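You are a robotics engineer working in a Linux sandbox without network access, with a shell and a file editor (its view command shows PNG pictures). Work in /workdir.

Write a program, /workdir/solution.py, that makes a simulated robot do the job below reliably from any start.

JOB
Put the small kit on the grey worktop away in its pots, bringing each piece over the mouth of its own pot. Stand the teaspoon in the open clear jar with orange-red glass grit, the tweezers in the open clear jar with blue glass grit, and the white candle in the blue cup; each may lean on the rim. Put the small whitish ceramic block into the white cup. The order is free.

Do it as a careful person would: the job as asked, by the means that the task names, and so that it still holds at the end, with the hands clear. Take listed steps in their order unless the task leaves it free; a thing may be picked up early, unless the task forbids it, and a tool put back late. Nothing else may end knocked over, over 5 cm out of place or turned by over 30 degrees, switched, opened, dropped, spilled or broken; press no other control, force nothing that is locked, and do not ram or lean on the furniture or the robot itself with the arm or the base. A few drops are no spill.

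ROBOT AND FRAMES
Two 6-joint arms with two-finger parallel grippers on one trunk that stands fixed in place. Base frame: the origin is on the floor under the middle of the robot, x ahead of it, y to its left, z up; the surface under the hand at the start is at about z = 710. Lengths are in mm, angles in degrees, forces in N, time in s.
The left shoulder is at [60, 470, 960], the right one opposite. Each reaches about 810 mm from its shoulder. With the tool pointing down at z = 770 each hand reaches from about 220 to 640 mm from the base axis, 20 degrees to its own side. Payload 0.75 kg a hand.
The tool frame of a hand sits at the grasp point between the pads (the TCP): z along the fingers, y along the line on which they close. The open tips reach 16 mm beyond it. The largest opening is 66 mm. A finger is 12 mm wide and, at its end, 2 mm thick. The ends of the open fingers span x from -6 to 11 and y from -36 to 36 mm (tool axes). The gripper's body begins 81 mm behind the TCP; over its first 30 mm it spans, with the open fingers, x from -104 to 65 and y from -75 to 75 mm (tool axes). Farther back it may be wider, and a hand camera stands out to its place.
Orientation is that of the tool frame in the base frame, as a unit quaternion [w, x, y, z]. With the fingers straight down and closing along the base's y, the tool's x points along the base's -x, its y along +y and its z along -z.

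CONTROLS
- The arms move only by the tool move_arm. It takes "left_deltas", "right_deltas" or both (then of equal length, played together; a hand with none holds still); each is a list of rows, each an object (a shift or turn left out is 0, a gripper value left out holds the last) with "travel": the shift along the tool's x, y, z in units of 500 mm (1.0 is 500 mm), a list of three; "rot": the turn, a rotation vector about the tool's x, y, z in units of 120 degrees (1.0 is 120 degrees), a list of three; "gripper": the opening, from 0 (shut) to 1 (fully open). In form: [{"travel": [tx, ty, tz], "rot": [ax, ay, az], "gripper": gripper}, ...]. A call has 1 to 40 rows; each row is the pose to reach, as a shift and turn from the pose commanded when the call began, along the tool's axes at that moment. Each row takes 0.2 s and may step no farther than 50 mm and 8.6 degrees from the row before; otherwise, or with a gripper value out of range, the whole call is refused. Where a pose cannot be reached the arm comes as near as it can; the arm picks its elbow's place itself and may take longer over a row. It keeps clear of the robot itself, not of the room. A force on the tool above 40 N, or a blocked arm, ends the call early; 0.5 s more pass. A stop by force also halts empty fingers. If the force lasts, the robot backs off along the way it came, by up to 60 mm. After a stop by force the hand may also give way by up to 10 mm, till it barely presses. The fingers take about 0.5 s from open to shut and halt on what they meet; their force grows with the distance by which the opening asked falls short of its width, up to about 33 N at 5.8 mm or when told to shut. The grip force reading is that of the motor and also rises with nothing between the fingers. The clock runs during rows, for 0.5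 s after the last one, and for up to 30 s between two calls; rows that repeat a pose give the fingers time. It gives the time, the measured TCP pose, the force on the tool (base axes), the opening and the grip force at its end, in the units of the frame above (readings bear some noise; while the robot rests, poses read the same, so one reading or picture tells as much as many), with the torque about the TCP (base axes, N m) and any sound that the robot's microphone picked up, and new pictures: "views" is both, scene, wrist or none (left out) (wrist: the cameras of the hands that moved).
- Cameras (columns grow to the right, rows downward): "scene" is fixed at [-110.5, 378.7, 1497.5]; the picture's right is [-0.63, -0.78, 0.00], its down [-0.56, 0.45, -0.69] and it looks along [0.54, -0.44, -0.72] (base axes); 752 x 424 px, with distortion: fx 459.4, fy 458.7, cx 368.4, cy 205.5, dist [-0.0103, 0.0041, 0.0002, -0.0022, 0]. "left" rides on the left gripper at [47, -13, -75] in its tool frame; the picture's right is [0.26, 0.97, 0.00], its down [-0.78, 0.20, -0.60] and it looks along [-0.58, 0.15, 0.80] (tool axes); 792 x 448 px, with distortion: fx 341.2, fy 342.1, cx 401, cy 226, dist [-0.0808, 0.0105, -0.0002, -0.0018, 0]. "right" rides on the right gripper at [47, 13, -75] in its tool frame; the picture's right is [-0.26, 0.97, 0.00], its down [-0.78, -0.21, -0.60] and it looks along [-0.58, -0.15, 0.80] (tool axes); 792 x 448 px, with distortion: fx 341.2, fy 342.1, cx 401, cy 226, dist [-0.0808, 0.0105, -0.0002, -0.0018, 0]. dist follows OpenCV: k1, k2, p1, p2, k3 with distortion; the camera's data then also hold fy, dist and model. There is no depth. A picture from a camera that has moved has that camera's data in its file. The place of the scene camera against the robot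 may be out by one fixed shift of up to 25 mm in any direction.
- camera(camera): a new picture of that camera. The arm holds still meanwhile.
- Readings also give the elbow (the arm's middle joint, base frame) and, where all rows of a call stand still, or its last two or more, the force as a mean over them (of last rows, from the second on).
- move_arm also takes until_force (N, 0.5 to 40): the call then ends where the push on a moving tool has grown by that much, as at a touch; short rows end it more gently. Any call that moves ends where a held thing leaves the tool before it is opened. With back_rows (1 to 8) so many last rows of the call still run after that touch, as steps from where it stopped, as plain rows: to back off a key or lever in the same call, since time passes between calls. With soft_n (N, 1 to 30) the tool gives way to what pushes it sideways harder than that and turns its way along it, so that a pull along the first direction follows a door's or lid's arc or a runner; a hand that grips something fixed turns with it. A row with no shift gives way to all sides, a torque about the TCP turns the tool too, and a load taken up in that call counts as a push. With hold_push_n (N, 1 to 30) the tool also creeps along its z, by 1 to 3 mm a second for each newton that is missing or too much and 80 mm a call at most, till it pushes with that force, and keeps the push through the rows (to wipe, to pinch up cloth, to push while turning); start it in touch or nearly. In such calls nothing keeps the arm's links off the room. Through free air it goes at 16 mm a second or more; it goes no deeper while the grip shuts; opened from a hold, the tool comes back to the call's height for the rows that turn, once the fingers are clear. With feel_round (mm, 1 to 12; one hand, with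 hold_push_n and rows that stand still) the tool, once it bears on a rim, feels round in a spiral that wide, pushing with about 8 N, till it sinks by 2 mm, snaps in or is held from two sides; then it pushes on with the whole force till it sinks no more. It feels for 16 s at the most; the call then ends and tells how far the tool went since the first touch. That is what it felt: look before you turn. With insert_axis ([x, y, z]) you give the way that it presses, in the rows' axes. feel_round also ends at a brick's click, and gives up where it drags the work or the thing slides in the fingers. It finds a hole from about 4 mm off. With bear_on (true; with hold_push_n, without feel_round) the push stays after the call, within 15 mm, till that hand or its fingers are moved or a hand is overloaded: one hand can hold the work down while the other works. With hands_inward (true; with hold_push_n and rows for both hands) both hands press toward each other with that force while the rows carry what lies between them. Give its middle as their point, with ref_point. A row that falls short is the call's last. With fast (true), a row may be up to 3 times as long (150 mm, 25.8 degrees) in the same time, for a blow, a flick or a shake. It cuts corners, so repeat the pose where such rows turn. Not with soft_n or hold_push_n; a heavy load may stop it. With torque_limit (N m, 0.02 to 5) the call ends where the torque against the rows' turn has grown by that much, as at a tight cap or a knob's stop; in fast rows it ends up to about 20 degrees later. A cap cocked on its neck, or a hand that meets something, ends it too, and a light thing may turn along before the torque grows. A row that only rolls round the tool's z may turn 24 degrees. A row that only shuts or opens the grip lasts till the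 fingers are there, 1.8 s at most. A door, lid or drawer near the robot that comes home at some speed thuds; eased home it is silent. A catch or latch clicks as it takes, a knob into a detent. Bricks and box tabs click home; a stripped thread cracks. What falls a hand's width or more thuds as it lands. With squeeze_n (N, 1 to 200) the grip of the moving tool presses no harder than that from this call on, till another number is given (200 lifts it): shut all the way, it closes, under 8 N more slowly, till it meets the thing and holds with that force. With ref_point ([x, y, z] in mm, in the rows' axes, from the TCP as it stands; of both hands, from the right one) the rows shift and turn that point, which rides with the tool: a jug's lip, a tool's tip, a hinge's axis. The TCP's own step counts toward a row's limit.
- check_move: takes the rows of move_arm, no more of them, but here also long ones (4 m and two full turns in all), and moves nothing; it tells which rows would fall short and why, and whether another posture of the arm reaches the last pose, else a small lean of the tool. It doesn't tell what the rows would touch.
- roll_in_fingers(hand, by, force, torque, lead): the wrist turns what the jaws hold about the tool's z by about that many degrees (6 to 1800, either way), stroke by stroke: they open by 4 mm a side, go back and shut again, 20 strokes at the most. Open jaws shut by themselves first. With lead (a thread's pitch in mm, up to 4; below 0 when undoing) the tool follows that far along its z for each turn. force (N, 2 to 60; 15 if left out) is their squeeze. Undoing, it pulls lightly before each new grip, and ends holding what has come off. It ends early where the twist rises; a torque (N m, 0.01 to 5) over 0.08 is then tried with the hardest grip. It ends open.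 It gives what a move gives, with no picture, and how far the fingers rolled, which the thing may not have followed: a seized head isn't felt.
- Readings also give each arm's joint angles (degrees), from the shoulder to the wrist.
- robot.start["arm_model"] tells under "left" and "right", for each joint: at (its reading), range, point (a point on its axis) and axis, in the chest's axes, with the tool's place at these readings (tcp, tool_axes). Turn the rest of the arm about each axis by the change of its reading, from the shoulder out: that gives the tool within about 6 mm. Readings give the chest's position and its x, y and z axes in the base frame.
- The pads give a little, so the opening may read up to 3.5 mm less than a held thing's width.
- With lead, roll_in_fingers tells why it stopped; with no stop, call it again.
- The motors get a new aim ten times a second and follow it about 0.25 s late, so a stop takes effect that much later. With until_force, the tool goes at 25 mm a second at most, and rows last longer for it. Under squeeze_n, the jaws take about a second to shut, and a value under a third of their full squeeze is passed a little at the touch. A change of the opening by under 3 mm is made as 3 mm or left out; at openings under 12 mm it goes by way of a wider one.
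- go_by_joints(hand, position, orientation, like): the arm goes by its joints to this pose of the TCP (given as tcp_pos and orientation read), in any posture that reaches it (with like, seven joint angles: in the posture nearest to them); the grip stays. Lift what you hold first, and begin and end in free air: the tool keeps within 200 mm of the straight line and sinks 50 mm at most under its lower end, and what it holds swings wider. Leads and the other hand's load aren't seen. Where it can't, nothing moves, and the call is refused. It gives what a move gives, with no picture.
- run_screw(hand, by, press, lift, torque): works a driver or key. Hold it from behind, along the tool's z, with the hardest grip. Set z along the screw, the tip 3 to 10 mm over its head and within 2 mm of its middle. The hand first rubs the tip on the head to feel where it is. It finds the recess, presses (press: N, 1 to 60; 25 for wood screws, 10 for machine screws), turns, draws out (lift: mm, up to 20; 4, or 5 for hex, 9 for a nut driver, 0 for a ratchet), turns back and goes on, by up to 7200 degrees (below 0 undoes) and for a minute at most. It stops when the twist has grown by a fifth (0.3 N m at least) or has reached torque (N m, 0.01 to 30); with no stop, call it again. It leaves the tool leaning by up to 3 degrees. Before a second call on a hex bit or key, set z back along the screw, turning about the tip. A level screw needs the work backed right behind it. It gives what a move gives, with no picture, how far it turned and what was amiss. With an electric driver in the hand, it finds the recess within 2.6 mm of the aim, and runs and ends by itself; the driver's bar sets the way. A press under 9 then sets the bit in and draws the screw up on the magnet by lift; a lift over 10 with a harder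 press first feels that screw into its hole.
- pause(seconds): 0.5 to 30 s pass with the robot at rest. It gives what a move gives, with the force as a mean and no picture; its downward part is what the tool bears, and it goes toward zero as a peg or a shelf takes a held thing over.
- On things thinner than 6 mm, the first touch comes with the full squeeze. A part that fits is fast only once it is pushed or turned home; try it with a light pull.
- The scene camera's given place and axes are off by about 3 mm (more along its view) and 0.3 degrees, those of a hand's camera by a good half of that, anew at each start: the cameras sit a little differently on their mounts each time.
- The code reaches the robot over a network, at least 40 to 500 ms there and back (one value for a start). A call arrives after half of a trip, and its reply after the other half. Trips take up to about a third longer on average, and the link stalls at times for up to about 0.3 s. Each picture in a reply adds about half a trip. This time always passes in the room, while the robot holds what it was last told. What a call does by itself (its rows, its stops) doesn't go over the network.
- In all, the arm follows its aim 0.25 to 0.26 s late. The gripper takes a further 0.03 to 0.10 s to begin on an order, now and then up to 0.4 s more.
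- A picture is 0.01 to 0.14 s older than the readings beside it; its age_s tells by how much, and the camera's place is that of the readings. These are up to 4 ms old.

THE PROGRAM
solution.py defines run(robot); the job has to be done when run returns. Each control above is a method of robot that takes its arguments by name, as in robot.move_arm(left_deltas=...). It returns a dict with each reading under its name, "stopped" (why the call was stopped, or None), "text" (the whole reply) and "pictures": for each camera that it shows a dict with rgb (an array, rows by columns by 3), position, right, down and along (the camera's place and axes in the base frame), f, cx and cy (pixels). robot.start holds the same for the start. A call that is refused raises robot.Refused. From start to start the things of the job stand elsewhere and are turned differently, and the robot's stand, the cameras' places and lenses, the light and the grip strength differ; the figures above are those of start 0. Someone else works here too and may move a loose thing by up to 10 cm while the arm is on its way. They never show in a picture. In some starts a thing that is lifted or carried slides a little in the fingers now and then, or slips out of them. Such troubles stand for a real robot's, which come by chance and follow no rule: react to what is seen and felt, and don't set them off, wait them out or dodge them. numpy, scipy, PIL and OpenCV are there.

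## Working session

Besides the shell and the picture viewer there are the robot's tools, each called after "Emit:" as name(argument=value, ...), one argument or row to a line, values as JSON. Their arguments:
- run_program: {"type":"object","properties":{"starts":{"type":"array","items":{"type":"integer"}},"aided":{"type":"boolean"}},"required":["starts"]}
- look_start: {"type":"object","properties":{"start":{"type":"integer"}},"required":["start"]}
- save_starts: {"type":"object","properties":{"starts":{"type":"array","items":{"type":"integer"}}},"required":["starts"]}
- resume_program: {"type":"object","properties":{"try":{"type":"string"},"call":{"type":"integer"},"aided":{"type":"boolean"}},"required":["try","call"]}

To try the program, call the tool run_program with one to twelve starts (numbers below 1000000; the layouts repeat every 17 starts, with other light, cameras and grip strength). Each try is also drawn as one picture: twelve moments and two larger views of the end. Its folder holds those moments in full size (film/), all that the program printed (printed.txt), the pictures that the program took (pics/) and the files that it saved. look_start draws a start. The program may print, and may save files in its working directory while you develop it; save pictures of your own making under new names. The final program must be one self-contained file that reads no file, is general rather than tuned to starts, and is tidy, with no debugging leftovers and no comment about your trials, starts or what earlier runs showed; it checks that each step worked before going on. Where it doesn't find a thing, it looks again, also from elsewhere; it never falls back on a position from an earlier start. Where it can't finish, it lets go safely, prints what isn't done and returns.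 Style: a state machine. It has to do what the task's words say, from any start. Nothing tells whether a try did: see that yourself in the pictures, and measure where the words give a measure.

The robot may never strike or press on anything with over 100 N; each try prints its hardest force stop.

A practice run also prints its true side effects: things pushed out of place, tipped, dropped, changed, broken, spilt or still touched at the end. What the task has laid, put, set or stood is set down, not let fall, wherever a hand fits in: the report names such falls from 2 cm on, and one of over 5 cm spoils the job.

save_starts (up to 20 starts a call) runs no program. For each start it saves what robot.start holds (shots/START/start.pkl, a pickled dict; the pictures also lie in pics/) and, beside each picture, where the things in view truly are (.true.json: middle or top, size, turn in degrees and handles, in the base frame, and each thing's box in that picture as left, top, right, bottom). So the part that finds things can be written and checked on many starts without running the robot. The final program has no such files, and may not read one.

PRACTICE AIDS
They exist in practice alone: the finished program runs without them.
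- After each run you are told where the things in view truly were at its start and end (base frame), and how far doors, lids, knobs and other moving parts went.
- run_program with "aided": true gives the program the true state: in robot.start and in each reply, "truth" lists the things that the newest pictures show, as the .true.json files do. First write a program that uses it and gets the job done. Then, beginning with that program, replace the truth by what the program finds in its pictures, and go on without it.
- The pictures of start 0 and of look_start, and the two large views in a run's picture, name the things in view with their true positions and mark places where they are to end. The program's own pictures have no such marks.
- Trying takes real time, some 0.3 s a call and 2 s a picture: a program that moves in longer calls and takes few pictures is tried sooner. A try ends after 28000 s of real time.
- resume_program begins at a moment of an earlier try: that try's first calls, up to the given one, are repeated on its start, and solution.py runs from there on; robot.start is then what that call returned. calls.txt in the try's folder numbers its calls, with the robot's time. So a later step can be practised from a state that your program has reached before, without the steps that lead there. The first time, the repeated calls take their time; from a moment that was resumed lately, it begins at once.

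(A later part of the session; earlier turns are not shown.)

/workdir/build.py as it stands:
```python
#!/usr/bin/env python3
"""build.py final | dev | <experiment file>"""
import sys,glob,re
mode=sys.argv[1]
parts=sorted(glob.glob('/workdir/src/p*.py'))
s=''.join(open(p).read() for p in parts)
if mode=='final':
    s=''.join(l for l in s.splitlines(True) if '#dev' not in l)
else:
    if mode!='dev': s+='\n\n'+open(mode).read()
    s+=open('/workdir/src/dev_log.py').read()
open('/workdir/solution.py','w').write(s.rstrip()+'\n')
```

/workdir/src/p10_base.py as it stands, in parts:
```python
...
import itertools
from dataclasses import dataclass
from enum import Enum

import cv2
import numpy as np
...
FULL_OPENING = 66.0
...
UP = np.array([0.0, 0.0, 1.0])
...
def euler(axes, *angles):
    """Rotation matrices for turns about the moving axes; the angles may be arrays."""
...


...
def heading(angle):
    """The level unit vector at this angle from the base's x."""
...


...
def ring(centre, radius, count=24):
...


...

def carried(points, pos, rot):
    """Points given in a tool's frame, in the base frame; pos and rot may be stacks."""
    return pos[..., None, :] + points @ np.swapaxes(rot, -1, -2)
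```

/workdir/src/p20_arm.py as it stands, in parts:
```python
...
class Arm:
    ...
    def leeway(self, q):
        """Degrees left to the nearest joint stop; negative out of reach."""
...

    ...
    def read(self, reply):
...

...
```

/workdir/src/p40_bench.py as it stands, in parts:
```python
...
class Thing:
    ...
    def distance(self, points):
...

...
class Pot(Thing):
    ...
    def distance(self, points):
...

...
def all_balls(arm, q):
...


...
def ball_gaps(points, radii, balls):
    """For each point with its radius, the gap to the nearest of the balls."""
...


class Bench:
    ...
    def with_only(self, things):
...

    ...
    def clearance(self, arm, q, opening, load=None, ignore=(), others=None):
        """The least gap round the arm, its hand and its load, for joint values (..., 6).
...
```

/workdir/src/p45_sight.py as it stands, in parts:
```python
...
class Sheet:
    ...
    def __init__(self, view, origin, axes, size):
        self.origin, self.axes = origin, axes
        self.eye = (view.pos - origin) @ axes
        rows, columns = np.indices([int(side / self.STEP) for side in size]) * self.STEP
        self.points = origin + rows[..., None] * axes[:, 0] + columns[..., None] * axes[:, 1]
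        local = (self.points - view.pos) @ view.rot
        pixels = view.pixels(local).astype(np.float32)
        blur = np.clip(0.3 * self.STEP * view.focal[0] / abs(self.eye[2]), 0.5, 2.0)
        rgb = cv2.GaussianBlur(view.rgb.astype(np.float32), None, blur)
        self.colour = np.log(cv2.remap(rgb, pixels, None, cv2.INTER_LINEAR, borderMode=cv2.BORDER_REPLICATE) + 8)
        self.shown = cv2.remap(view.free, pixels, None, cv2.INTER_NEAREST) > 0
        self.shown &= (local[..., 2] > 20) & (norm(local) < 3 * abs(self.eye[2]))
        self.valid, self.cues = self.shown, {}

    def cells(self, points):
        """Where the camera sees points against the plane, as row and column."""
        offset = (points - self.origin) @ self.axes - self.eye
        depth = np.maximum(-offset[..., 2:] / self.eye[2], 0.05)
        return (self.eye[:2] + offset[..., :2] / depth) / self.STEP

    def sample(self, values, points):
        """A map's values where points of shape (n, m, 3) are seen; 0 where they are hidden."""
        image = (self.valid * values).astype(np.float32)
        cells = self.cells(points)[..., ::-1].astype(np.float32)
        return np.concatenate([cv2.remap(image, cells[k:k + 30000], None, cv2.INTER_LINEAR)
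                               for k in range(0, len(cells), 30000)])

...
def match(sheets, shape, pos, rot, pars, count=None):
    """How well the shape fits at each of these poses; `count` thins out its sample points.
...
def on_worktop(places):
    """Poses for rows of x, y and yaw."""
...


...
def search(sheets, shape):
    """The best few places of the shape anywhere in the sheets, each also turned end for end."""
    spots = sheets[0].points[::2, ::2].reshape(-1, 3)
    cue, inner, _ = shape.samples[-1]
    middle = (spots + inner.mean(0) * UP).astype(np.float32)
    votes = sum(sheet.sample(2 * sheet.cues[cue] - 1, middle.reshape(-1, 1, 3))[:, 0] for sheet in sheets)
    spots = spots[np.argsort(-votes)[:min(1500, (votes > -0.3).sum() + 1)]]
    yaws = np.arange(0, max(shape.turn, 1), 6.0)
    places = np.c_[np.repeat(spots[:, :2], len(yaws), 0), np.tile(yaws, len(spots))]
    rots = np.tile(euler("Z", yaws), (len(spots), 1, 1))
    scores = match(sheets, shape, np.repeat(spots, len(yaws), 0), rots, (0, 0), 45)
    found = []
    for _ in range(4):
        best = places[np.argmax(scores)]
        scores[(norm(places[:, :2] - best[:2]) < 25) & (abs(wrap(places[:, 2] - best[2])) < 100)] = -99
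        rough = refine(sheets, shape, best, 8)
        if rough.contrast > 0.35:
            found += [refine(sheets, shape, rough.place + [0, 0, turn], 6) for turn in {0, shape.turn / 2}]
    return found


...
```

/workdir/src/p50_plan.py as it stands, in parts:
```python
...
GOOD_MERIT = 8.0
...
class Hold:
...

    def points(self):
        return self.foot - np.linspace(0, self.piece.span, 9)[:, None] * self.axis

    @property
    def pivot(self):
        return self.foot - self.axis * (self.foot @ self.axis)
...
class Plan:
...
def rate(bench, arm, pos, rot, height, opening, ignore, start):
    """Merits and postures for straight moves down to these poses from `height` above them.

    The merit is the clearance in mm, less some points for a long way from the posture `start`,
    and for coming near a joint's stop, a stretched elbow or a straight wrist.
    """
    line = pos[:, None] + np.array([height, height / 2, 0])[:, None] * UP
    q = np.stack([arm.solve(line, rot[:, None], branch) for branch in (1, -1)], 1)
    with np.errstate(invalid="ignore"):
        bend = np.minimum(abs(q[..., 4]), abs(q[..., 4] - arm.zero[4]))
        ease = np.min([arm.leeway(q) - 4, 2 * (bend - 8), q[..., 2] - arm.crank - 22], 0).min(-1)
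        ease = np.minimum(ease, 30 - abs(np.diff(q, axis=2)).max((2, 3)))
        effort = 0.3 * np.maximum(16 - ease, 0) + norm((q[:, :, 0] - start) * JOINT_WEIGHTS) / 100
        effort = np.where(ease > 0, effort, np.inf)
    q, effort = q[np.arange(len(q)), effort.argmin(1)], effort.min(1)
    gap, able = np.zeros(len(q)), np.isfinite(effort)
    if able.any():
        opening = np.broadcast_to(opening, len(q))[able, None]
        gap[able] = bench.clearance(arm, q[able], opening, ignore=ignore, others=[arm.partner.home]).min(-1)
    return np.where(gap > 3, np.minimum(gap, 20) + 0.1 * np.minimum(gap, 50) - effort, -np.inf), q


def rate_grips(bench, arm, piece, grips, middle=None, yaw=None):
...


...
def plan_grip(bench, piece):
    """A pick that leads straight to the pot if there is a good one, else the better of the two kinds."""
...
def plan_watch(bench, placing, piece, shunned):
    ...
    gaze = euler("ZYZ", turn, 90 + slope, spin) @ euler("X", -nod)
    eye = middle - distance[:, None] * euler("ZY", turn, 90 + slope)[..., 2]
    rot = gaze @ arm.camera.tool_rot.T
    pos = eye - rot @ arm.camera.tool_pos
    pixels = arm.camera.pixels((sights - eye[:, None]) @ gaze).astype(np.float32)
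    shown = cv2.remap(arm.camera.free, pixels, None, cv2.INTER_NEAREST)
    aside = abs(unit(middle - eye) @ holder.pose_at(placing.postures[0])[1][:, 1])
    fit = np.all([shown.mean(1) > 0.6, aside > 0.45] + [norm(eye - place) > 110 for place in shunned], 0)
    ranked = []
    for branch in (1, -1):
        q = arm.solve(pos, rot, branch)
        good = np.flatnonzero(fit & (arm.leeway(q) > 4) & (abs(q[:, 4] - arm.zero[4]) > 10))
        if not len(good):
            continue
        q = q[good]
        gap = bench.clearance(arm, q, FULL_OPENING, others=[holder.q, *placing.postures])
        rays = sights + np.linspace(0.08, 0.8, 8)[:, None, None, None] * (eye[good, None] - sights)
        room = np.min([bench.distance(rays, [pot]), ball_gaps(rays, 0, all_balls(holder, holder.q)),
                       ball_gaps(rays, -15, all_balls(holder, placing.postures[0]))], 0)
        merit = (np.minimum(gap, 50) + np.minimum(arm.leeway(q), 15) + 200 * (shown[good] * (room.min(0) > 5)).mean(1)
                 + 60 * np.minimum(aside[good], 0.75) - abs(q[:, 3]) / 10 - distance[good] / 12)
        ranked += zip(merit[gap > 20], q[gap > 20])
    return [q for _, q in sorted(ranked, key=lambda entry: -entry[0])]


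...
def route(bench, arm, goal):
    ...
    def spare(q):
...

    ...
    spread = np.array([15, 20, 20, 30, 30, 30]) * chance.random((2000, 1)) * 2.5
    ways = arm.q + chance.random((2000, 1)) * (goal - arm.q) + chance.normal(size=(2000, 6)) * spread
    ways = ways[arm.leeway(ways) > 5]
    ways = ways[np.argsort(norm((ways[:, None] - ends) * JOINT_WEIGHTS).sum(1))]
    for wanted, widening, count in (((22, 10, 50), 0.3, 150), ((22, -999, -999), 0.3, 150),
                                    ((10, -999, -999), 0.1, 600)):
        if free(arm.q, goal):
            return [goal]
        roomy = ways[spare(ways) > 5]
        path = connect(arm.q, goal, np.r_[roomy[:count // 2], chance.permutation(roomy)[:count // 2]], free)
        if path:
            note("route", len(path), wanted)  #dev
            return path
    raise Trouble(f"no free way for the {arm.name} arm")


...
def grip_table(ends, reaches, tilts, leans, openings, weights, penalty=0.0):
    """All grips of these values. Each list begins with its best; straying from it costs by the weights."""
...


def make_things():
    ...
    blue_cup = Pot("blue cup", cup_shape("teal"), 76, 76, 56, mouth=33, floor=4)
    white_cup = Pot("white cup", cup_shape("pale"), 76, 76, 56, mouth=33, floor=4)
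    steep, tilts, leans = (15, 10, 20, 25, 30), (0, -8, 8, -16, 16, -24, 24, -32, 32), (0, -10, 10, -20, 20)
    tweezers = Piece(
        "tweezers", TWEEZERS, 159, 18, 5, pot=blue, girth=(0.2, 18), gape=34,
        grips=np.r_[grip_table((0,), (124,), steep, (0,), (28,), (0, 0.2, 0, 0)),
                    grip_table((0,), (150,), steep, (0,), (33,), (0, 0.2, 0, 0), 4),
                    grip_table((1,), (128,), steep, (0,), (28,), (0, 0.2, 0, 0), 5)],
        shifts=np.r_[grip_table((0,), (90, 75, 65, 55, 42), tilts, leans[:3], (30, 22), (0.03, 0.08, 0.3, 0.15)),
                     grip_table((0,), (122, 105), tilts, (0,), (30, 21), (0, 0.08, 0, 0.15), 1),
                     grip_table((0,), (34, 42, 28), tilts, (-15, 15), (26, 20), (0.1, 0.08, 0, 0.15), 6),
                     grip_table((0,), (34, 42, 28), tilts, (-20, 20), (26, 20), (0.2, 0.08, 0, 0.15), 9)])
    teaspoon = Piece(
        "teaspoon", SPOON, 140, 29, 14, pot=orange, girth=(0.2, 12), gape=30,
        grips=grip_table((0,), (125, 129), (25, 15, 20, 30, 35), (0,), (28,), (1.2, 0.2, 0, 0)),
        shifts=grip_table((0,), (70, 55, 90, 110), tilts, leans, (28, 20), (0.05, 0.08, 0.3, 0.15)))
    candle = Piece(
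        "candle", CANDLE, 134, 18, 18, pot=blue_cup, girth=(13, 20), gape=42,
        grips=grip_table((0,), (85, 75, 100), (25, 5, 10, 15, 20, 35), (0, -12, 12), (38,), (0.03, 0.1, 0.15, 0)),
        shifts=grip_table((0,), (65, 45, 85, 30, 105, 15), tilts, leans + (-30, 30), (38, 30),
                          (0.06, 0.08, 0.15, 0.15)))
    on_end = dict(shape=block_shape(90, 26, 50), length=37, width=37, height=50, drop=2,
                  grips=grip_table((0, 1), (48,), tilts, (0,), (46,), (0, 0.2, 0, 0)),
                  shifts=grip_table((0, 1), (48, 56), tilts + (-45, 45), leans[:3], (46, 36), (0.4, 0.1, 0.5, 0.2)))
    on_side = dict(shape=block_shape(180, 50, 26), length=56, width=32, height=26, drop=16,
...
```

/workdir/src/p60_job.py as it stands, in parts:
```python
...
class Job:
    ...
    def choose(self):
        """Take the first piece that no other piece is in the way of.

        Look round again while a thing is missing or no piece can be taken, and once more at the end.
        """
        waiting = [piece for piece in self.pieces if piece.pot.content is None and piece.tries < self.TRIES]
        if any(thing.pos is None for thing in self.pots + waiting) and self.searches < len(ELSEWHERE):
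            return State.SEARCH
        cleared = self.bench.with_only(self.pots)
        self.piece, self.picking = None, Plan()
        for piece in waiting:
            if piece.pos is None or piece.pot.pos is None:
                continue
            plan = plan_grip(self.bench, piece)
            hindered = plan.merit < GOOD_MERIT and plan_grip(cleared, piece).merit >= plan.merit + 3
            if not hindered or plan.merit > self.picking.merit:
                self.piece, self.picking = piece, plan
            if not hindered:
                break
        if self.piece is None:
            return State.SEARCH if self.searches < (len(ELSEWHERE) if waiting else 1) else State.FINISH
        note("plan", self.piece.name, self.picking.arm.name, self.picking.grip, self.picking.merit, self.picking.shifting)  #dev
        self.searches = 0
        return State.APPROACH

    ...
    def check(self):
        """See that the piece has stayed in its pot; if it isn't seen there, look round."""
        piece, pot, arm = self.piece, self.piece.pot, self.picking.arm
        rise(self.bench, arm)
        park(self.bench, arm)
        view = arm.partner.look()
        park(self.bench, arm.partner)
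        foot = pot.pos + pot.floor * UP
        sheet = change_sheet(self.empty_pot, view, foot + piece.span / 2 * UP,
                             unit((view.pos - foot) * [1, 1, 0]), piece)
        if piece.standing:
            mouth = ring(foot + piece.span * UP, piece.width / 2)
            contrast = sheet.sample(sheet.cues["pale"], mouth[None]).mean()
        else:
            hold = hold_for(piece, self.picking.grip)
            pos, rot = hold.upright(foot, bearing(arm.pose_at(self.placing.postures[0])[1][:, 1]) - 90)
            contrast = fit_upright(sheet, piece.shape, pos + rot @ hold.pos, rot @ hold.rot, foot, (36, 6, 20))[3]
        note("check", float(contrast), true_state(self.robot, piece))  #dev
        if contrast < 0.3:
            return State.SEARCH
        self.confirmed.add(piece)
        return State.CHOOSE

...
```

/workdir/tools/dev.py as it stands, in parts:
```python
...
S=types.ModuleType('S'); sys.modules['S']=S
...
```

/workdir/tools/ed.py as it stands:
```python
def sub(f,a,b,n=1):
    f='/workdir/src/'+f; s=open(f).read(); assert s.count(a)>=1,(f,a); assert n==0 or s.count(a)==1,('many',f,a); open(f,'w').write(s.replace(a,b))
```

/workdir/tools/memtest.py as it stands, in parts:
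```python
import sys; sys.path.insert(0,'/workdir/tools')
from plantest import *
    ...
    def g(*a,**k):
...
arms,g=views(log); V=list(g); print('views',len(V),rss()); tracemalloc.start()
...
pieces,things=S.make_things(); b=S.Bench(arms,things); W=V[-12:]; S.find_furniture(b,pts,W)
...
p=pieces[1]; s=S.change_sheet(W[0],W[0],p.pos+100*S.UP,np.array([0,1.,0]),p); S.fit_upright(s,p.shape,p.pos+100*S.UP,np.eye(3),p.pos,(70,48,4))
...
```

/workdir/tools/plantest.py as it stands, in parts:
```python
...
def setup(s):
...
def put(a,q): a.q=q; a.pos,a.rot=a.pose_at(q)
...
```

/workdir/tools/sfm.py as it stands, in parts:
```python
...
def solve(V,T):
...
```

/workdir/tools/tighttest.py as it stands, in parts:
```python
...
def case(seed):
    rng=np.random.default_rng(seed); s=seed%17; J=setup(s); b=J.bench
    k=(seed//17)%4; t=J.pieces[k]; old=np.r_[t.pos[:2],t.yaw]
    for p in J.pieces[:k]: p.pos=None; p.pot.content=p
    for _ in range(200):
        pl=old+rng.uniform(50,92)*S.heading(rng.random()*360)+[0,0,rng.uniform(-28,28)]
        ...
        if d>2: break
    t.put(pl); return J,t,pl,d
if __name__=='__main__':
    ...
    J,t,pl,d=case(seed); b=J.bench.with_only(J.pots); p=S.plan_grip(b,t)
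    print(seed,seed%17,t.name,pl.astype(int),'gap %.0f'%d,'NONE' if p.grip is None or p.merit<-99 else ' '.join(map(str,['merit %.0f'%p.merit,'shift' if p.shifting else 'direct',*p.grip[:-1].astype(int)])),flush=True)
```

```bash
cd /workdir && cat > /tmp/e3.py <<'EOF'
import sys; sys.path.insert(0,'/workdir/tools')
from ed import sub
sub('p10_base.py','''def carried(points, pos, rot):''','''def in_batches(function, size, *arrays):
    """The function of the arrays, worked out `size` rows at a time to save memory."""
    return np.concatenate([function(*(rows[k:k + size] for rows in arrays)) for k in range(0, len(arrays[0]), size)])


def carried(points, pos, rot):''')
sub('p45_sight.py','''        rows, columns = np.indices([int(side / self.STEP) for side in size]) * self.STEP
        self.points = origin + rows[..., None] * axes[:, 0] + columns[..., None] * axes[:, 1]
        local = (self.points - view.pos) @ view.rot
''','''        local = (self.points() - view.pos) @ view.rot
''')
sub('p45_sight.py','''        self.origin, self.axes = origin, axes
''','''        self.origin, self.axes, self.size = origin, axes, size
''')
sub('p45_sight.py','''    def cells(self, points):''','''    def points(self):
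        rows, columns = np.indices([int(side / self.STEP) for side in self.size]) * self.STEP
        return self.origin + rows[..., None] * self.axes[:, 0] + columns[..., None] * self.axes[:, 1]

    def cells(self, points):''')
sub('p45_sight.py','''        return np.concatenate([cv2.remap(image, cells[k:k + 30000], None, cv2.INTER_LINEAR)
                               for k in range(0, len(cells), 30000)])''','''        return in_batches(lambda rows: cv2.remap(image, rows, None, cv2.INTER_LINEAR), 30000, cells)''')
sub('p45_sight.py','sheets[0].points[::2, ::2]','sheets[0].points()[::2, ::2]')
sub('p45_sight.py','''    rots = np.tile(euler("Z", yaws), (len(spots), 1, 1))
    scores = match(sheets, shape, np.repeat(spots, len(yaws), 0), rots, (0, 0), 45)
''','''    scores = in_batches(lambda rows: match(sheets, shape, *on_worktop(rows), (0, 0), 45), 5000, places)
''')
sub('p50_plan.py','''        opening = np.broadcast_to(opening, len(q))[able, None]
        gap[able] = bench.clearance(arm, q[able], opening, ignore=ignore, others=[arm.partner.home]).min(-1)
''','''        clearance = partial(bench.clearance, arm, ignore=ignore, others=[arm.partner.home])
        gap[able] = in_batches(clearance, 50, q[able], np.broadcast_to(opening, len(q))[able, None]).min(-1)
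''')
sub('p10_base.py','from enum import Enum\n','from enum import Enum\nfrom functools import partial\n')
sub('p50_plan.py','roomy = ways[spare(ways) > 5]','roomy = ways[in_batches(spare, 150, ways) > 5]')
sub('p50_plan.py','''    ranked = []
    for branch in (1, -1):
        q = arm.solve(pos, rot, branch)
        good = np.flatnonzero(fit & (arm.leeway(q) > 4) & (abs(q[:, 4] - arm.zero[4]) > 10))
        if not len(good):
            continue
        q = q[good]
        gap = bench.clearance(arm, q, FULL_OPENING, others=[holder.q, *placing.postures])
        rays = sights + np.linspace(0.08, 0.8, 8)[:, None, None, None] * (eye[good, None] - sights)
        room = np.min([bench.distance(rays, [pot]), ball_gaps(rays, 0, all_balls(holder, holder.q)),
                       ball_gaps(rays, -15, all_balls(holder, placing.postures[0]))], 0)
        merit = (np.minimum(gap, 50) + np.minimum(arm.leeway(q), 15) + 200 * (shown[good] * (room.min(0) > 5)).mean(1)
                 + 60 * np.minimum(aside[good], 0.75) - abs(q[:, 3]) / 10 - distance[good] / 12)
        ranked += zip(merit[gap > 20], q[gap > 20])
    return [q for _, q in sorted(ranked, key=lambda entry: -entry[0])]
''','''    postures = np.stack([arm.solve(pos, rot, branch) for branch in (1, -1)])
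    good = fit & (arm.leeway(postures) > 4) & (abs(postures[..., 4] - arm.zero[4]) > 10)
    if not good.any():
        return []

    def merit(q, k):
        gap = bench.clearance(arm, q, FULL_OPENING, others=[holder.q, *placing.postures])
        rays = sights + np.linspace(0.08, 0.8, 8)[:, None, None, None] * (eye[k, None] - sights)
        room = np.min([bench.distance(rays, [pot]), ball_gaps(rays, 0, all_balls(holder, holder.q)),
                       ball_gaps(rays, -15, all_balls(holder, placing.postures[0]))], 0)
        sight = 200 * (shown[k] * (room.min(0) > 5)).mean(1) + 60 * np.minimum(aside[k], 0.75) - distance[k] / 12
        ease = np.minimum(gap, 50) + np.minimum(arm.leeway(q), 15) - abs(q[:, 3]) / 10
        return np.where(gap > 20, sight + ease, -np.inf)

    merits = in_batches(merit, 150, postures[good], np.nonzero(good)[1])
    return postures[good][np.argsort(-merits)[:np.isfinite(merits).sum()]]
''')
EOF
python3 /tmp/e3.py; grep -n "\.points\b" src/p*.py tools/*.py | grep -v "points()" | cut -c1-120; export OMP_NUM_THREADS=1; python3 tools/memtest.py 2>&1 | cut -c1-250 | tail -22 &
cat > /tmp/l2.py <<'EOF'
import sys; sys.path.insert(0,'/workdir/tools')
from plantest import *
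J=setup(2); b=J.bench; p=J.pieces[1]; R=[]; p.put(np.array([447,192,91.]))
G=S.grip_table((0,),(150,135,122,105,42,34,28,20),(0,-16,16,-32,32,-45,45),(0,-10,10),(22,),(0,0,0,0))
for a in J.arms:
    m,q=S.rate_grips(b,a,p,G); g=b.clearance(a,q,22,ignore=[p]).min(-1)
    R+=[(round(m[k],1),round(g[k]),a.name,G[k,:6].astype(int).tolist(),q[k,-1].astype(int).tolist()) for k in range(len(m)) if np.isfinite(q[k]).all() and g[k]>3]
for r in sorted(R,reverse=True)[:14]: print(*r)
EOF
python3 /tmp/l2.py; wait
```

```text
tools/posetest.py:10:            for s in sh: s.cues={k:v.astype(np.float16) for k,v in s.cues.items()}; del s.points, s
13.3 13 left [0, 20, -16, 10, 1, 22] [20, 42, 95, 25, 48, 95]
13.3 13 left [0, 20, -16, 10, 0, 22] [20, 42, 94, 25, 48, -84]
11.8 12 left [0, 34, -32, 10, 1, 22] [15, 43, 99, 48, 47, 72]
11.8 12 left [0, 28, -32, 10, 1, 22] [14, 43, 99, 47, 47, 72]
11.7 12 left [0, 34, -32, 10, 0, 22] [15, 43, 98, 47, 47, -106]
11.7 12 left [0, 28, -32, 10, 0, 22] [15, 43, 99, 47, 47, -107]
10.3 10 left [0, 28, -16, -10, 1, 22] [25, 35, 111, 30, 19, 87]
10.3 10 left [0, 28, -16, -10, 0, 22] [25, 35, 111, 30, 19, -92]
7.9 8 left [0, 20, -32, 10, 1, 22] [13, 43, 100, 47, 48, 71]
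7.9 8 left [0, 20, -32, 10, 0, 22] [14, 43, 99, 47, 48, -108]
7.3 8 left [0, 28, -16, 0, 1, 22] [23, 38, 103, 26, 34, 92]
7.3 8 left [0, 20, -16, 0, 1, 22] [22, 38, 104, 26, 33, 91]
7.3 8 left [0, 20, -16, 0, 0, 22] [22, 38, 103, 26, 34, -88]
7.2 8 left [0, 28, -16, 0, 0, 22] [23, 38, 102, 26, 34, -86]
base 78
views 34 136
cal 233 [[0.125, 0.181, 0.038, -0.626, -3.587, -1.505], [-0.154, -0.003, 0.056, 0.921, -3.346, -0.956]]
sheets 272 103
[460.06, -31.11] [423.83, 122.17] [457.53, 353.2] [397.44, -189.77] [313.91, 329.94] [370.06, -331.76] [307.35, 211.42] [274.53, -56.31] find 308
plan 308
calibrate (31, 11) 42.9
find_furniture (10, 0) 0.1
worktop_sheet (20, 7) 0.2
find (18, 0) 27.8
recheck (43, 0) 0.3
fit_upright (43, 0) 0.4
plan_pick (8, 0) 0.7
route (8, 0) 5.7
plan_watch (25, 0) 1.7
plan_shift (8, 0) 2.0
plan_nudge (61, 0) 1.3
plan_lay (8, 0) 1.8
```

```bash
cd /workdir && cat > /tmp/e4.py <<'EOF'
import sys; sys.path.insert(0,'/workdir/tools')
from ed import sub
sub('p50_plan.py','''        shifts=np.r_[grip_table((0,), (90, 75, 65, 55, 42), tilts, leans[:3], (30, 22), (0.03, 0.08, 0.3, 0.15)),
''','''        shifts=np.r_[grip_table((0,), (90, 72, 55, 42, 32, 22), tilts, leans[:3], (30, 22), (0.05, 0.08, 0.3, 0.15)),
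''')
EOF
python3 /tmp/e4.py; python3 - <<'EOF'
s=open('/workdir/tools/tighttest.py').read()
a=s.index('    for _ in range(200)'); b=s.index('    t.put(pl)')
s=s[:a]+'''    n=0
    while n<200:
        pl=old+rng.uniform(50,92)*S.heading(rng.random()*360)+[0,0,rng.uniform(-28,28)]
        body=S.carried(np.concatenate([i for _,i,_ in t.shape.samples]),*S.on_worktop(pl))
        d=min([o.distance(body).min()+(7*(1-t.height/56) if 'cup' in o.name else 0) for o in b.things if o is not t and o.pos is not None]+[b.shelf_x-body[:,0].max()])
        if d>3 and body[:,0].min()>b.edge_x-10:
            n+=1
            if d<25 or body[:,0].min()<205: break
    t.weight=n
'''+s[b:]
s=s.replace("'gap %.0f'%d,","'gap %.0f n %d'%(d,t.weight),")
open('/workdir/tools/tighttest.py','w').write(s)
EOF
export OMP_NUM_THREADS=1; (python3 tools/tighttest.py 0:204 > /tmp/ta.txt 2>&1 & python3 tools/tighttest.py 204:408 > /tmp/tb.txt 2>&1; wait); cat /tmp/ta.txt /tmp/tb.txt | tr -s ' ' > /tmp/t1.txt; wc -l /tmp/t1.txt; echo first-draw tight: $(grep -c " n 1 " /tmp/t1.txt); grep -E "NONE|merit (-[0-9]+|[0-1]) " /tmp/t1.txt | cut -c1-100 | head -60
```

```text
408 /tmp/t1.txt
first-draw tight: 87
7 7 block [ 367 -254 39] gap 9 n 6 merit 1 direct 0 48 8 0 1 46
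16 16 block [371 -93 180] gap 11 n 3 merit -0 shift 0 56 0 0 0 36
19 2 tweezers [438 58 83] gap 18 n 5 merit -2 shift 0 90 16 -10 0 30
31 14 tweezers [489 128 -30] gap 12 n 1 merit -5 shift 0 42 8 -15 0 26
68 0 block [ 479 -203 -185] gap 16 n 9 merit 1 direct 0 48 -24 0 0 46
106 4 teaspoon [376 144 85] gap 12 n 3 merit -3 shift 0 55 -32 -20 0 20
113 11 teaspoon [431 33 105] gap 3 n 10 NONE
118 16 teaspoon [427 165 -56] gap 16 n 2 NONE
139 3 block [ 542 -181 2] gap 12 n 3 merit 1 direct 1 48 16 0 1 46
167 14 tweezers [526 131 -20] gap 8 n 2 merit -2 shift 0 90 0 -10 0 30
174 4 teaspoon [375 113 99] gap 10 n 2 NONE
205 1 block [ 527 -251 12] gap 5 n 1 merit -1 direct 1 48 16 0 1 46
223 2 tweezers [442 58 87] gap 16 n 7 merit -6 shift 0 90 16 -10 0 30
235 14 tweezers [495 141 -16] gap 10 n 3 merit -1 shift 0 72 -8 -10 0 30
246 8 teaspoon [ 419 41 -116] gap 4 n 3 merit -6 shift 0 55 -32 20 0 20
254 16 teaspoon [404 163 -80] gap 15 n 6 NONE
272 0 block [ 482 -197 -181] gap 11 n 13 merit -1 direct 0 48 -16 0 0 46
282 10 block [ 571 -239 -52] gap 12 n 13 NONE
303 14 tweezers [468 220 12] gap 8 n 1 NONE
310 4 teaspoon [376 124 86] gap 11 n 5 NONE
322 16 teaspoon [415 182 -84] gap 5 n 8 NONE
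340 0 block [ 498 -214 -163] gap 12 n 3 merit 1 shift 0 56 0 0 0 36
352 12 block [ 570 -231 -89] gap 17 n 2 merit -0 shift 1 56 0 0 0 46
354 14 block [ 412 -273 -98] gap 7 n 6 merit -4 shift 0 56 16 0 0 36
359 2 tweezers [434 57 87] gap 24 n 12 merit -4 shift 0 34 -32 -15 1 26
378 4 teaspoon [373 124 77] gap 14 n 1 merit -8 shift 0 110 32 -20 0 20
385 11 teaspoon [430 17 95] gap 16 n 1 merit -9 shift 0 110 32 -20 1 20
```

```bash
cd /workdir && cat > /tmp/e5.py <<'EOF'
import sys; sys.path.insert(0,'/workdir/tools')
from ed import sub
sub('p50_plan.py','''        shifts=grip_table((0,), (70, 55, 90, 110), tilts, leans, (28, 20), (0.05, 0.08, 0.3, 0.15)))
''','''        shifts=np.r_[grip_table((0,), (70, 55, 90, 110, 127), tilts, leans, (28, 20), (0.05, 0.08, 0.3, 0.15)),
                     grip_table((0,), (21,), tilts, leans[:3], (46, 39), (0, 0.08, 0.3, 0.15), 8)])
''')
sub('p50_plan.py','girth=(0.2, 12)','girth=(0.2, 30)')
sub('p50_plan.py','''grip_table((0,), (122, 105), tilts, (0,), (30, 21), (0, 0.08, 0, 0.15), 1),
''','''grip_table((0,), (122, 105), tilts, (0,), (30, 21), (0, 0.08, 0, 0.15), 1),
                     grip_table((0,), (150,), tilts, (0,), (33, 28), (0, 0.08, 0, 0.15), 3),
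''')
EOF
python3 /tmp/e5.py; export OMP_NUM_THREADS=1; python3 tools/tighttest.py $(grep -E "NONE|merit (-[0-9]+) " /tmp/t1.txt | cut -d' ' -f1) | tr -s ' ' | cut -c1-100
```

```text
16 16 block [371 -93 180] gap 11 n 3 merit -0 shift 0 56 0 0 0 36
19 2 tweezers [438 58 83] gap 18 n 5 merit -2 shift 0 90 16 -10 0 30
31 14 tweezers [489 128 -30] gap 12 n 1 merit -5 shift 0 42 8 -15 0 26
106 4 teaspoon [376 144 85] gap 12 n 3 merit -0 shift 0 21 -24 -10 1 46
113 11 teaspoon [431 33 105] gap 3 n 10 NONE
118 16 teaspoon [427 165 -56] gap 16 n 2 NONE
167 14 tweezers [526 131 -20] gap 8 n 2 merit -2 shift 0 90 0 -10 0 30
174 4 teaspoon [375 113 99] gap 10 n 2 merit -9 shift 0 21 -32 0 1 46
205 1 block [ 527 -251 12] gap 5 n 1 merit -1 direct 1 48 16 0 1 46
223 2 tweezers [442 58 87] gap 16 n 7 merit -6 shift 0 90 16 -10 0 30
235 14 tweezers [495 141 -16] gap 10 n 3 merit -1 shift 0 72 -8 -10 0 30
246 8 teaspoon [ 419 41 -116] gap 4 n 3 merit 4 shift 0 21 -24 10 0 39
254 16 teaspoon [404 163 -80] gap 15 n 6 NONE
272 0 block [ 482 -197 -181] gap 11 n 13 merit -1 direct 0 48 -16 0 0 46
282 10 block [ 571 -239 -52] gap 12 n 13 NONE
303 14 tweezers [468 220 12] gap 8 n 1 merit -2 shift 0 150 32 0 0 33
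310 4 teaspoon [376 124 86] gap 11 n 5 NONE
322 16 teaspoon [415 182 -84] gap 5 n 8 NONE
352 12 block [ 570 -231 -89] gap 17 n 2 merit -0 shift 1 56 0 0 0 46
354 14 block [ 412 -273 -98] gap 7 n 6 merit -4 shift 0 56 16 0 0 36
359 2 tweezers [434 57 87] gap 24 n 12 merit -4 shift 0 34 -32 -15 1 26
378 4 teaspoon [373 124 77] gap 14 n 1 merit 7 shift 0 127 32 -20 1 20
385 11 teaspoon [430 17 95] gap 16 n 1 merit -5 shift 0 127 24 -20 1 28
```

```bash
cd /workdir && cat > /tmp/e6.py <<'EOF'
import sys; sys.path.insert(0,'/workdir/tools')
from ed import sub
sub('p60_job.py','''        cleared = self.bench.with_only(self.pots)
''','')
sub('p60_job.py','''            hindered = plan.merit < GOOD_MERIT and plan_grip(cleared, piece).merit >= plan.merit + 3
''','''            later = self.bench.with_only([other.pot if other is piece else replace(other.pot, content=other)
                                          for other in self.pieces])
            hindered = plan.merit < GOOD_MERIT and plan_grip(later, piece).merit >= plan.merit + 3
''')
sub('p60_job.py','"""Take the first piece that no other piece is in the way of.','"""Take the first piece that would not be much easier to take once the others are put away.')
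sub('p10_base.py','from dataclasses import dataclass\n','from dataclasses import dataclass, replace\n')
sub('p60_job.py','''            mouth = ring(foot + piece.span * UP, piece.width / 2)
            contrast = sheet.sample(sheet.cues["pale"], mouth[None]).mean()''','''            top = ring(foot + (piece.drop + piece.span) * UP, piece.width / 2)
            contrast = sheet.sample(sheet.cues["pale"], top[None]).mean()''')
EOF
python3 /tmp/e6.py; for r in 017_start26 017_start18 017_start87; do echo == $r; grep "plan\|shut\|TROUBLE\|DOUBT\| check " runs/$r/notes.txt | tr -s ' ' | cut -c1-110 | head -24; done; for r in 104 138; do grep "plan tw\|shut" runs/017_start$r/notes.txt | tr -s ' ' | cut -c1-100 | sed -n 2,5p; done
```

```text
== 017_start26
[98] plan block right [ 1. 48. 0. 0. 0. 46. 0.] 24.05 False
[108] shut 25.00 [1. 1.1 0.3] [-7.7 -4.8 6.3]
[135] check 0.69 TRUE [389.0, -188.0, 739.0] yaw -10.0 tilt 0 z [714.0, 764.0]
[135] plan tweezers left [ 0. 42. 0. 0. 0. 30. 1.4] 20.04 True
[148] shut 7.00 [-1.3 1.9 -1.5] [-3.9 4.1 -0.6]
[149] TROUBLE the left arm stopped: stopped in row 10 (left hand): the held thing left the tool; the commanded
[184] plan tweezers left [ 0. 65. -8. 0. 0. 30. 1.4] 20.24 True
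[197] shut 8.80 [-1.1 0.7 -1.2] [-2.2 2.6 0.4]
[210] plan tweezers left [ 0. 150. 15. 0. 1. 33. 4.] 16.63 False
[219] recheck tweezers 5 [ 1.5 -0.2 -0.3] 0.57 1.00 0.14 DOUBT
[219] TROUBLE the tweezers is not where it was
[254] plan tweezers left [ 0. 150. 15. 0. 1. 33. 4.] 16.34 False
[263] recheck tweezers 5 [1.2 0. 0. ] 0.60 1.00 0.10 DOUBT
[269] shut 16.50 [ 1.2 -1.3 -1.4] [15.4 -8. 0. ]
[311] check 0.73 TRUE [427.0, 128.0, 792.0] yaw -139.0 tilt 78 z [714.0, 870.0]
[311] plan teaspoon left [ 0. 125. 25. 0. 1. 28. 0.] 16.34 False
[325] shut 8.00 [ 0.6 -3.1 0.2] [ 4.4 -6.9 -0.4]
[361] check 0.35 TRUE [436.0, -29.0, 787.0] yaw -7.0 tilt 112 z [719.0, 855.0]
[361] plan candle left [ 0. 75. 25. 12. 1. 38. 2.1] 16.30 False
[366] recheck blue cup candle [-5.8 -5.8 0. ] 0.18 0.79 0.55 DOUBT
[366] TROUBLE the blue cup is not where it was
[400] plan candle left [ 0. 75. 25. 12. 1. 38. 2.1] 16.29 False
[405] recheck blue cup candle [ 0.2 -4.4 0. ] 0.12 0.76 0.60 DOUBT
[405] TROUBLE the blue cup is not where it was
== 017_start18
[98] plan block right [ 0. 48. 0. 0. 1. 46. 0.] 23.99 False
[109] shut 25.00 [-1. -0.5 -1.3] [7.4 2.6 5.2]
[110] TROUBLE the right arm stopped: stopped in row 12 (right hand): the held thing left the tool; the command
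[144] plan block right [ 0. 28. 0. 0. 0. 46. 0.] 22.34 False
[155] shut 25.00 [-0.3 1.2 -0.9] [14.7 1.3 7.1]
[184] check 0.16 TRUE [493.0, -210.0, 744.0] yaw 55.0 tilt 88 z [729.0, 759.0]
[214] plan tweezers left [ 1. 128. 20. 0. 0. 28. 6.] 14.64 False
[227] shut 4.80 [0.8 0.9 1.4] [-0.3 0.6 -0.4]
[259] check 0.56 TRUE [466.0, 104.0, 796.0] yaw 65.0 tilt 101 z [718.0, 875.0]
[259] plan teaspoon right [ 0. 125. 25. 0. 0. 28. 0.] 17.75 False
[273] shut 8.30 [0.5 0.3 0.9] [8.1 9.4 0.2]
[309] check 0.34 TRUE [489.0, -51.0, 787.0] yaw 124.0 tilt 83 z [716.0, 858.0]
[309] plan candle left [ 0. 85. 25. 12. 1. 38. 1.8] 19.55 False
[316] recheck candle 32 [0.6 0.5 0. ] 0.98 0.77 0.08 DOUBT
[316] TROUBLE the candle is not where it was
[351] plan candle left [ 0. 85. 25. 12. 1. 38. 1.8] 19.55 False
[358] recheck candle 32 [ 1.7 1.2 -0.5] 0.97 0.78 0.06 DOUBT
[366] shut 16.30 [ 0.9 -2.9 1.3] [ 2.5 -3.7 -0.9]
[401] check 0.48 TRUE [516.0, 207.0, 781.0] yaw 33.0 tilt 0 z [714.0, 848.0]
== 017_start87
[98] plan block right [ 0. 48. 0. 0. 1. 46. 0.] 23.86 False
[109] shut 25.20 [-0.7 -0.9 -0.4] [ 2. -0.2 5.4]
[139] check 0.81 TRUE [533.0, -290.0, 739.0] yaw -121.0 tilt 0 z [714.0, 764.0]
[139] plan tweezers left [ 0. 42. 0. -20. 0. 26. 10.6] -5.17 True
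[160] shut 6.40 [ 2.1 -0.4 -1.9] [-1.4 1.7 -0.3]
[161] TROUBLE the tweezers slipped out of the left hand
[196] plan tweezers left [ 0. 42. 0. -15. 1. 20. 7.7] 0.31 True
[216] shut 8.10 [ 0.6 -1. -2. ] [-1.5 1.3 0.1]
[227] plan tweezers left [ 0. 124. 20. 0. 0. 28. 1.] 15.32 False
[242] shut 10.10 [-0.6 2.1 -1.5] [ 7.9 -14.4 0.1]
[278] check 0.72 TRUE [508.0, 95.0, 792.0] yaw -128.0 tilt 82 z [713.0, 872.0]
[278] plan teaspoon right [ 0. 125. 15. 0. 1. 28. 2.] 12.21 False
[293] shut 8.40 [ 1.7 2.3 -1.2] [-8.5 -6.5 0.5]
[331] check 0.57 TRUE [537.0, -42.0, 786.0] yaw 175.0 tilt 79 z [716.0, 857.0]
[331] plan candle left [ 0. 85. 25. 12. 1. 38. 1.8] 19.97 False
[348] shut 16.20 [ 1.5 -3.2 -0.7] [-2. 1.3 2. ]
[388] check 0.52 TRUE [491.0, 192.0, 781.0] yaw 88.0 tilt 0 z [714.0, 848.0]
[140] plan tweezers left [ 0. 42. 0. -20. 0. 20. 11.5] -4.86 True
[159] shut 6.80 [ 2.8 -1.5 -1.4] [-0.1 -0.1 0.1]
[170] plan tweezers left [ 1. 128. 20. 0. 0. 28. 6.] 14.99 False
[185] shut 4.80 [ 0.5 -0.4 -0.8] [0.7 0.6 0.9]
[183] plan tweezers left [ 0. 42. 0. -20. 0. 20. 11.5] -4.85 True
[204] shut 6.50 [ 0.2 -0.6 -2.4] [-1.3 4.3 0.6]
[215] plan tweezers left [ 1. 128. 20. 0. 0. 28. 6.] 14.99 False
[230] shut 4.70 [ 0.1 0.1 -1.7] [0.6 0.4 0.5]
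```

```bash
cd /workdir && ./build.py dev && export OMP_NUM_THREADS=1 && (python3 tools/plantest.py 0 1 2 3 4 5 6 7 8 > /tmp/pa2.txt 2>&1 & python3 tools/plantest.py 9 10 11 12 13 14 15 16 > /tmp/pb2.txt 2>&1; wait; diff <(cat /tmp/pa.txt /tmp/pb.txt | sed 's/ [0-9.]*$//' | tr '|' '\n') <(cat /tmp/pa2.txt /tmp/pb2.txt | sed 's/ [0-9.]*$//'| tr '|' '\n') | cut -c1-150 | head -40; grep -c "LEFT\|!!" /tmp/pa2.txt /tmp/pb2.txt)
```

```text
10c10
<  twee l[ 0 55 -8 -20 1 22] -0 NUDGE [-60 35] 0 1 
---
>  twee l[ 0 90 -32 -10 1 22] -4 NUDGE [-60 35] 0 1 
39c39
<  cand l[ 0 30 0 0 1 38] 22 NUDGE [ 86 -50] 25 1 
---
>  cand l[ 0 30 0 0 1 38] 21 NUDGE [ 86 -50] 25 1 
48c48
<  twee l[ 0 65 -8 0 0 30] 20 SHIFT->[380 245] 180 13 
---
>  twee l[ 0 72 0 10 1 30] 19 SHIFT->[380 245] 180 13 
72c72
<  twee l[ 0 42 24 0 0 22] 7 SHIFT->[450 420] 330 13 
---
>  twee l[ 0 55 16 0 0 22] 6 SHIFT->[450 420] 330 13 
78c78
<  twee l[ 0 55 0 0 0 22] 16 SHIFT->[380 420] 150 13 
---
>  twee l[ 0 55 0 0 0 22] 15 SHIFT->[380 420] 150 13 
85,86c85,86
<  twee l[ 0 42 0 0 0 30] 21 SHIFT->[275 245] 90 11 
<  twee l[ 0 150 15 0 0 33] 17 w193 11311 
---
>  twee l[ 0 90 0 0 1 30] 20 SHIFT->[345 280] 30 12 
>  twee l[ 0 150 10 0 1 33] 16 w537 11211 
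/tmp/pa2.txt:0
/tmp/pb2.txt:0
```

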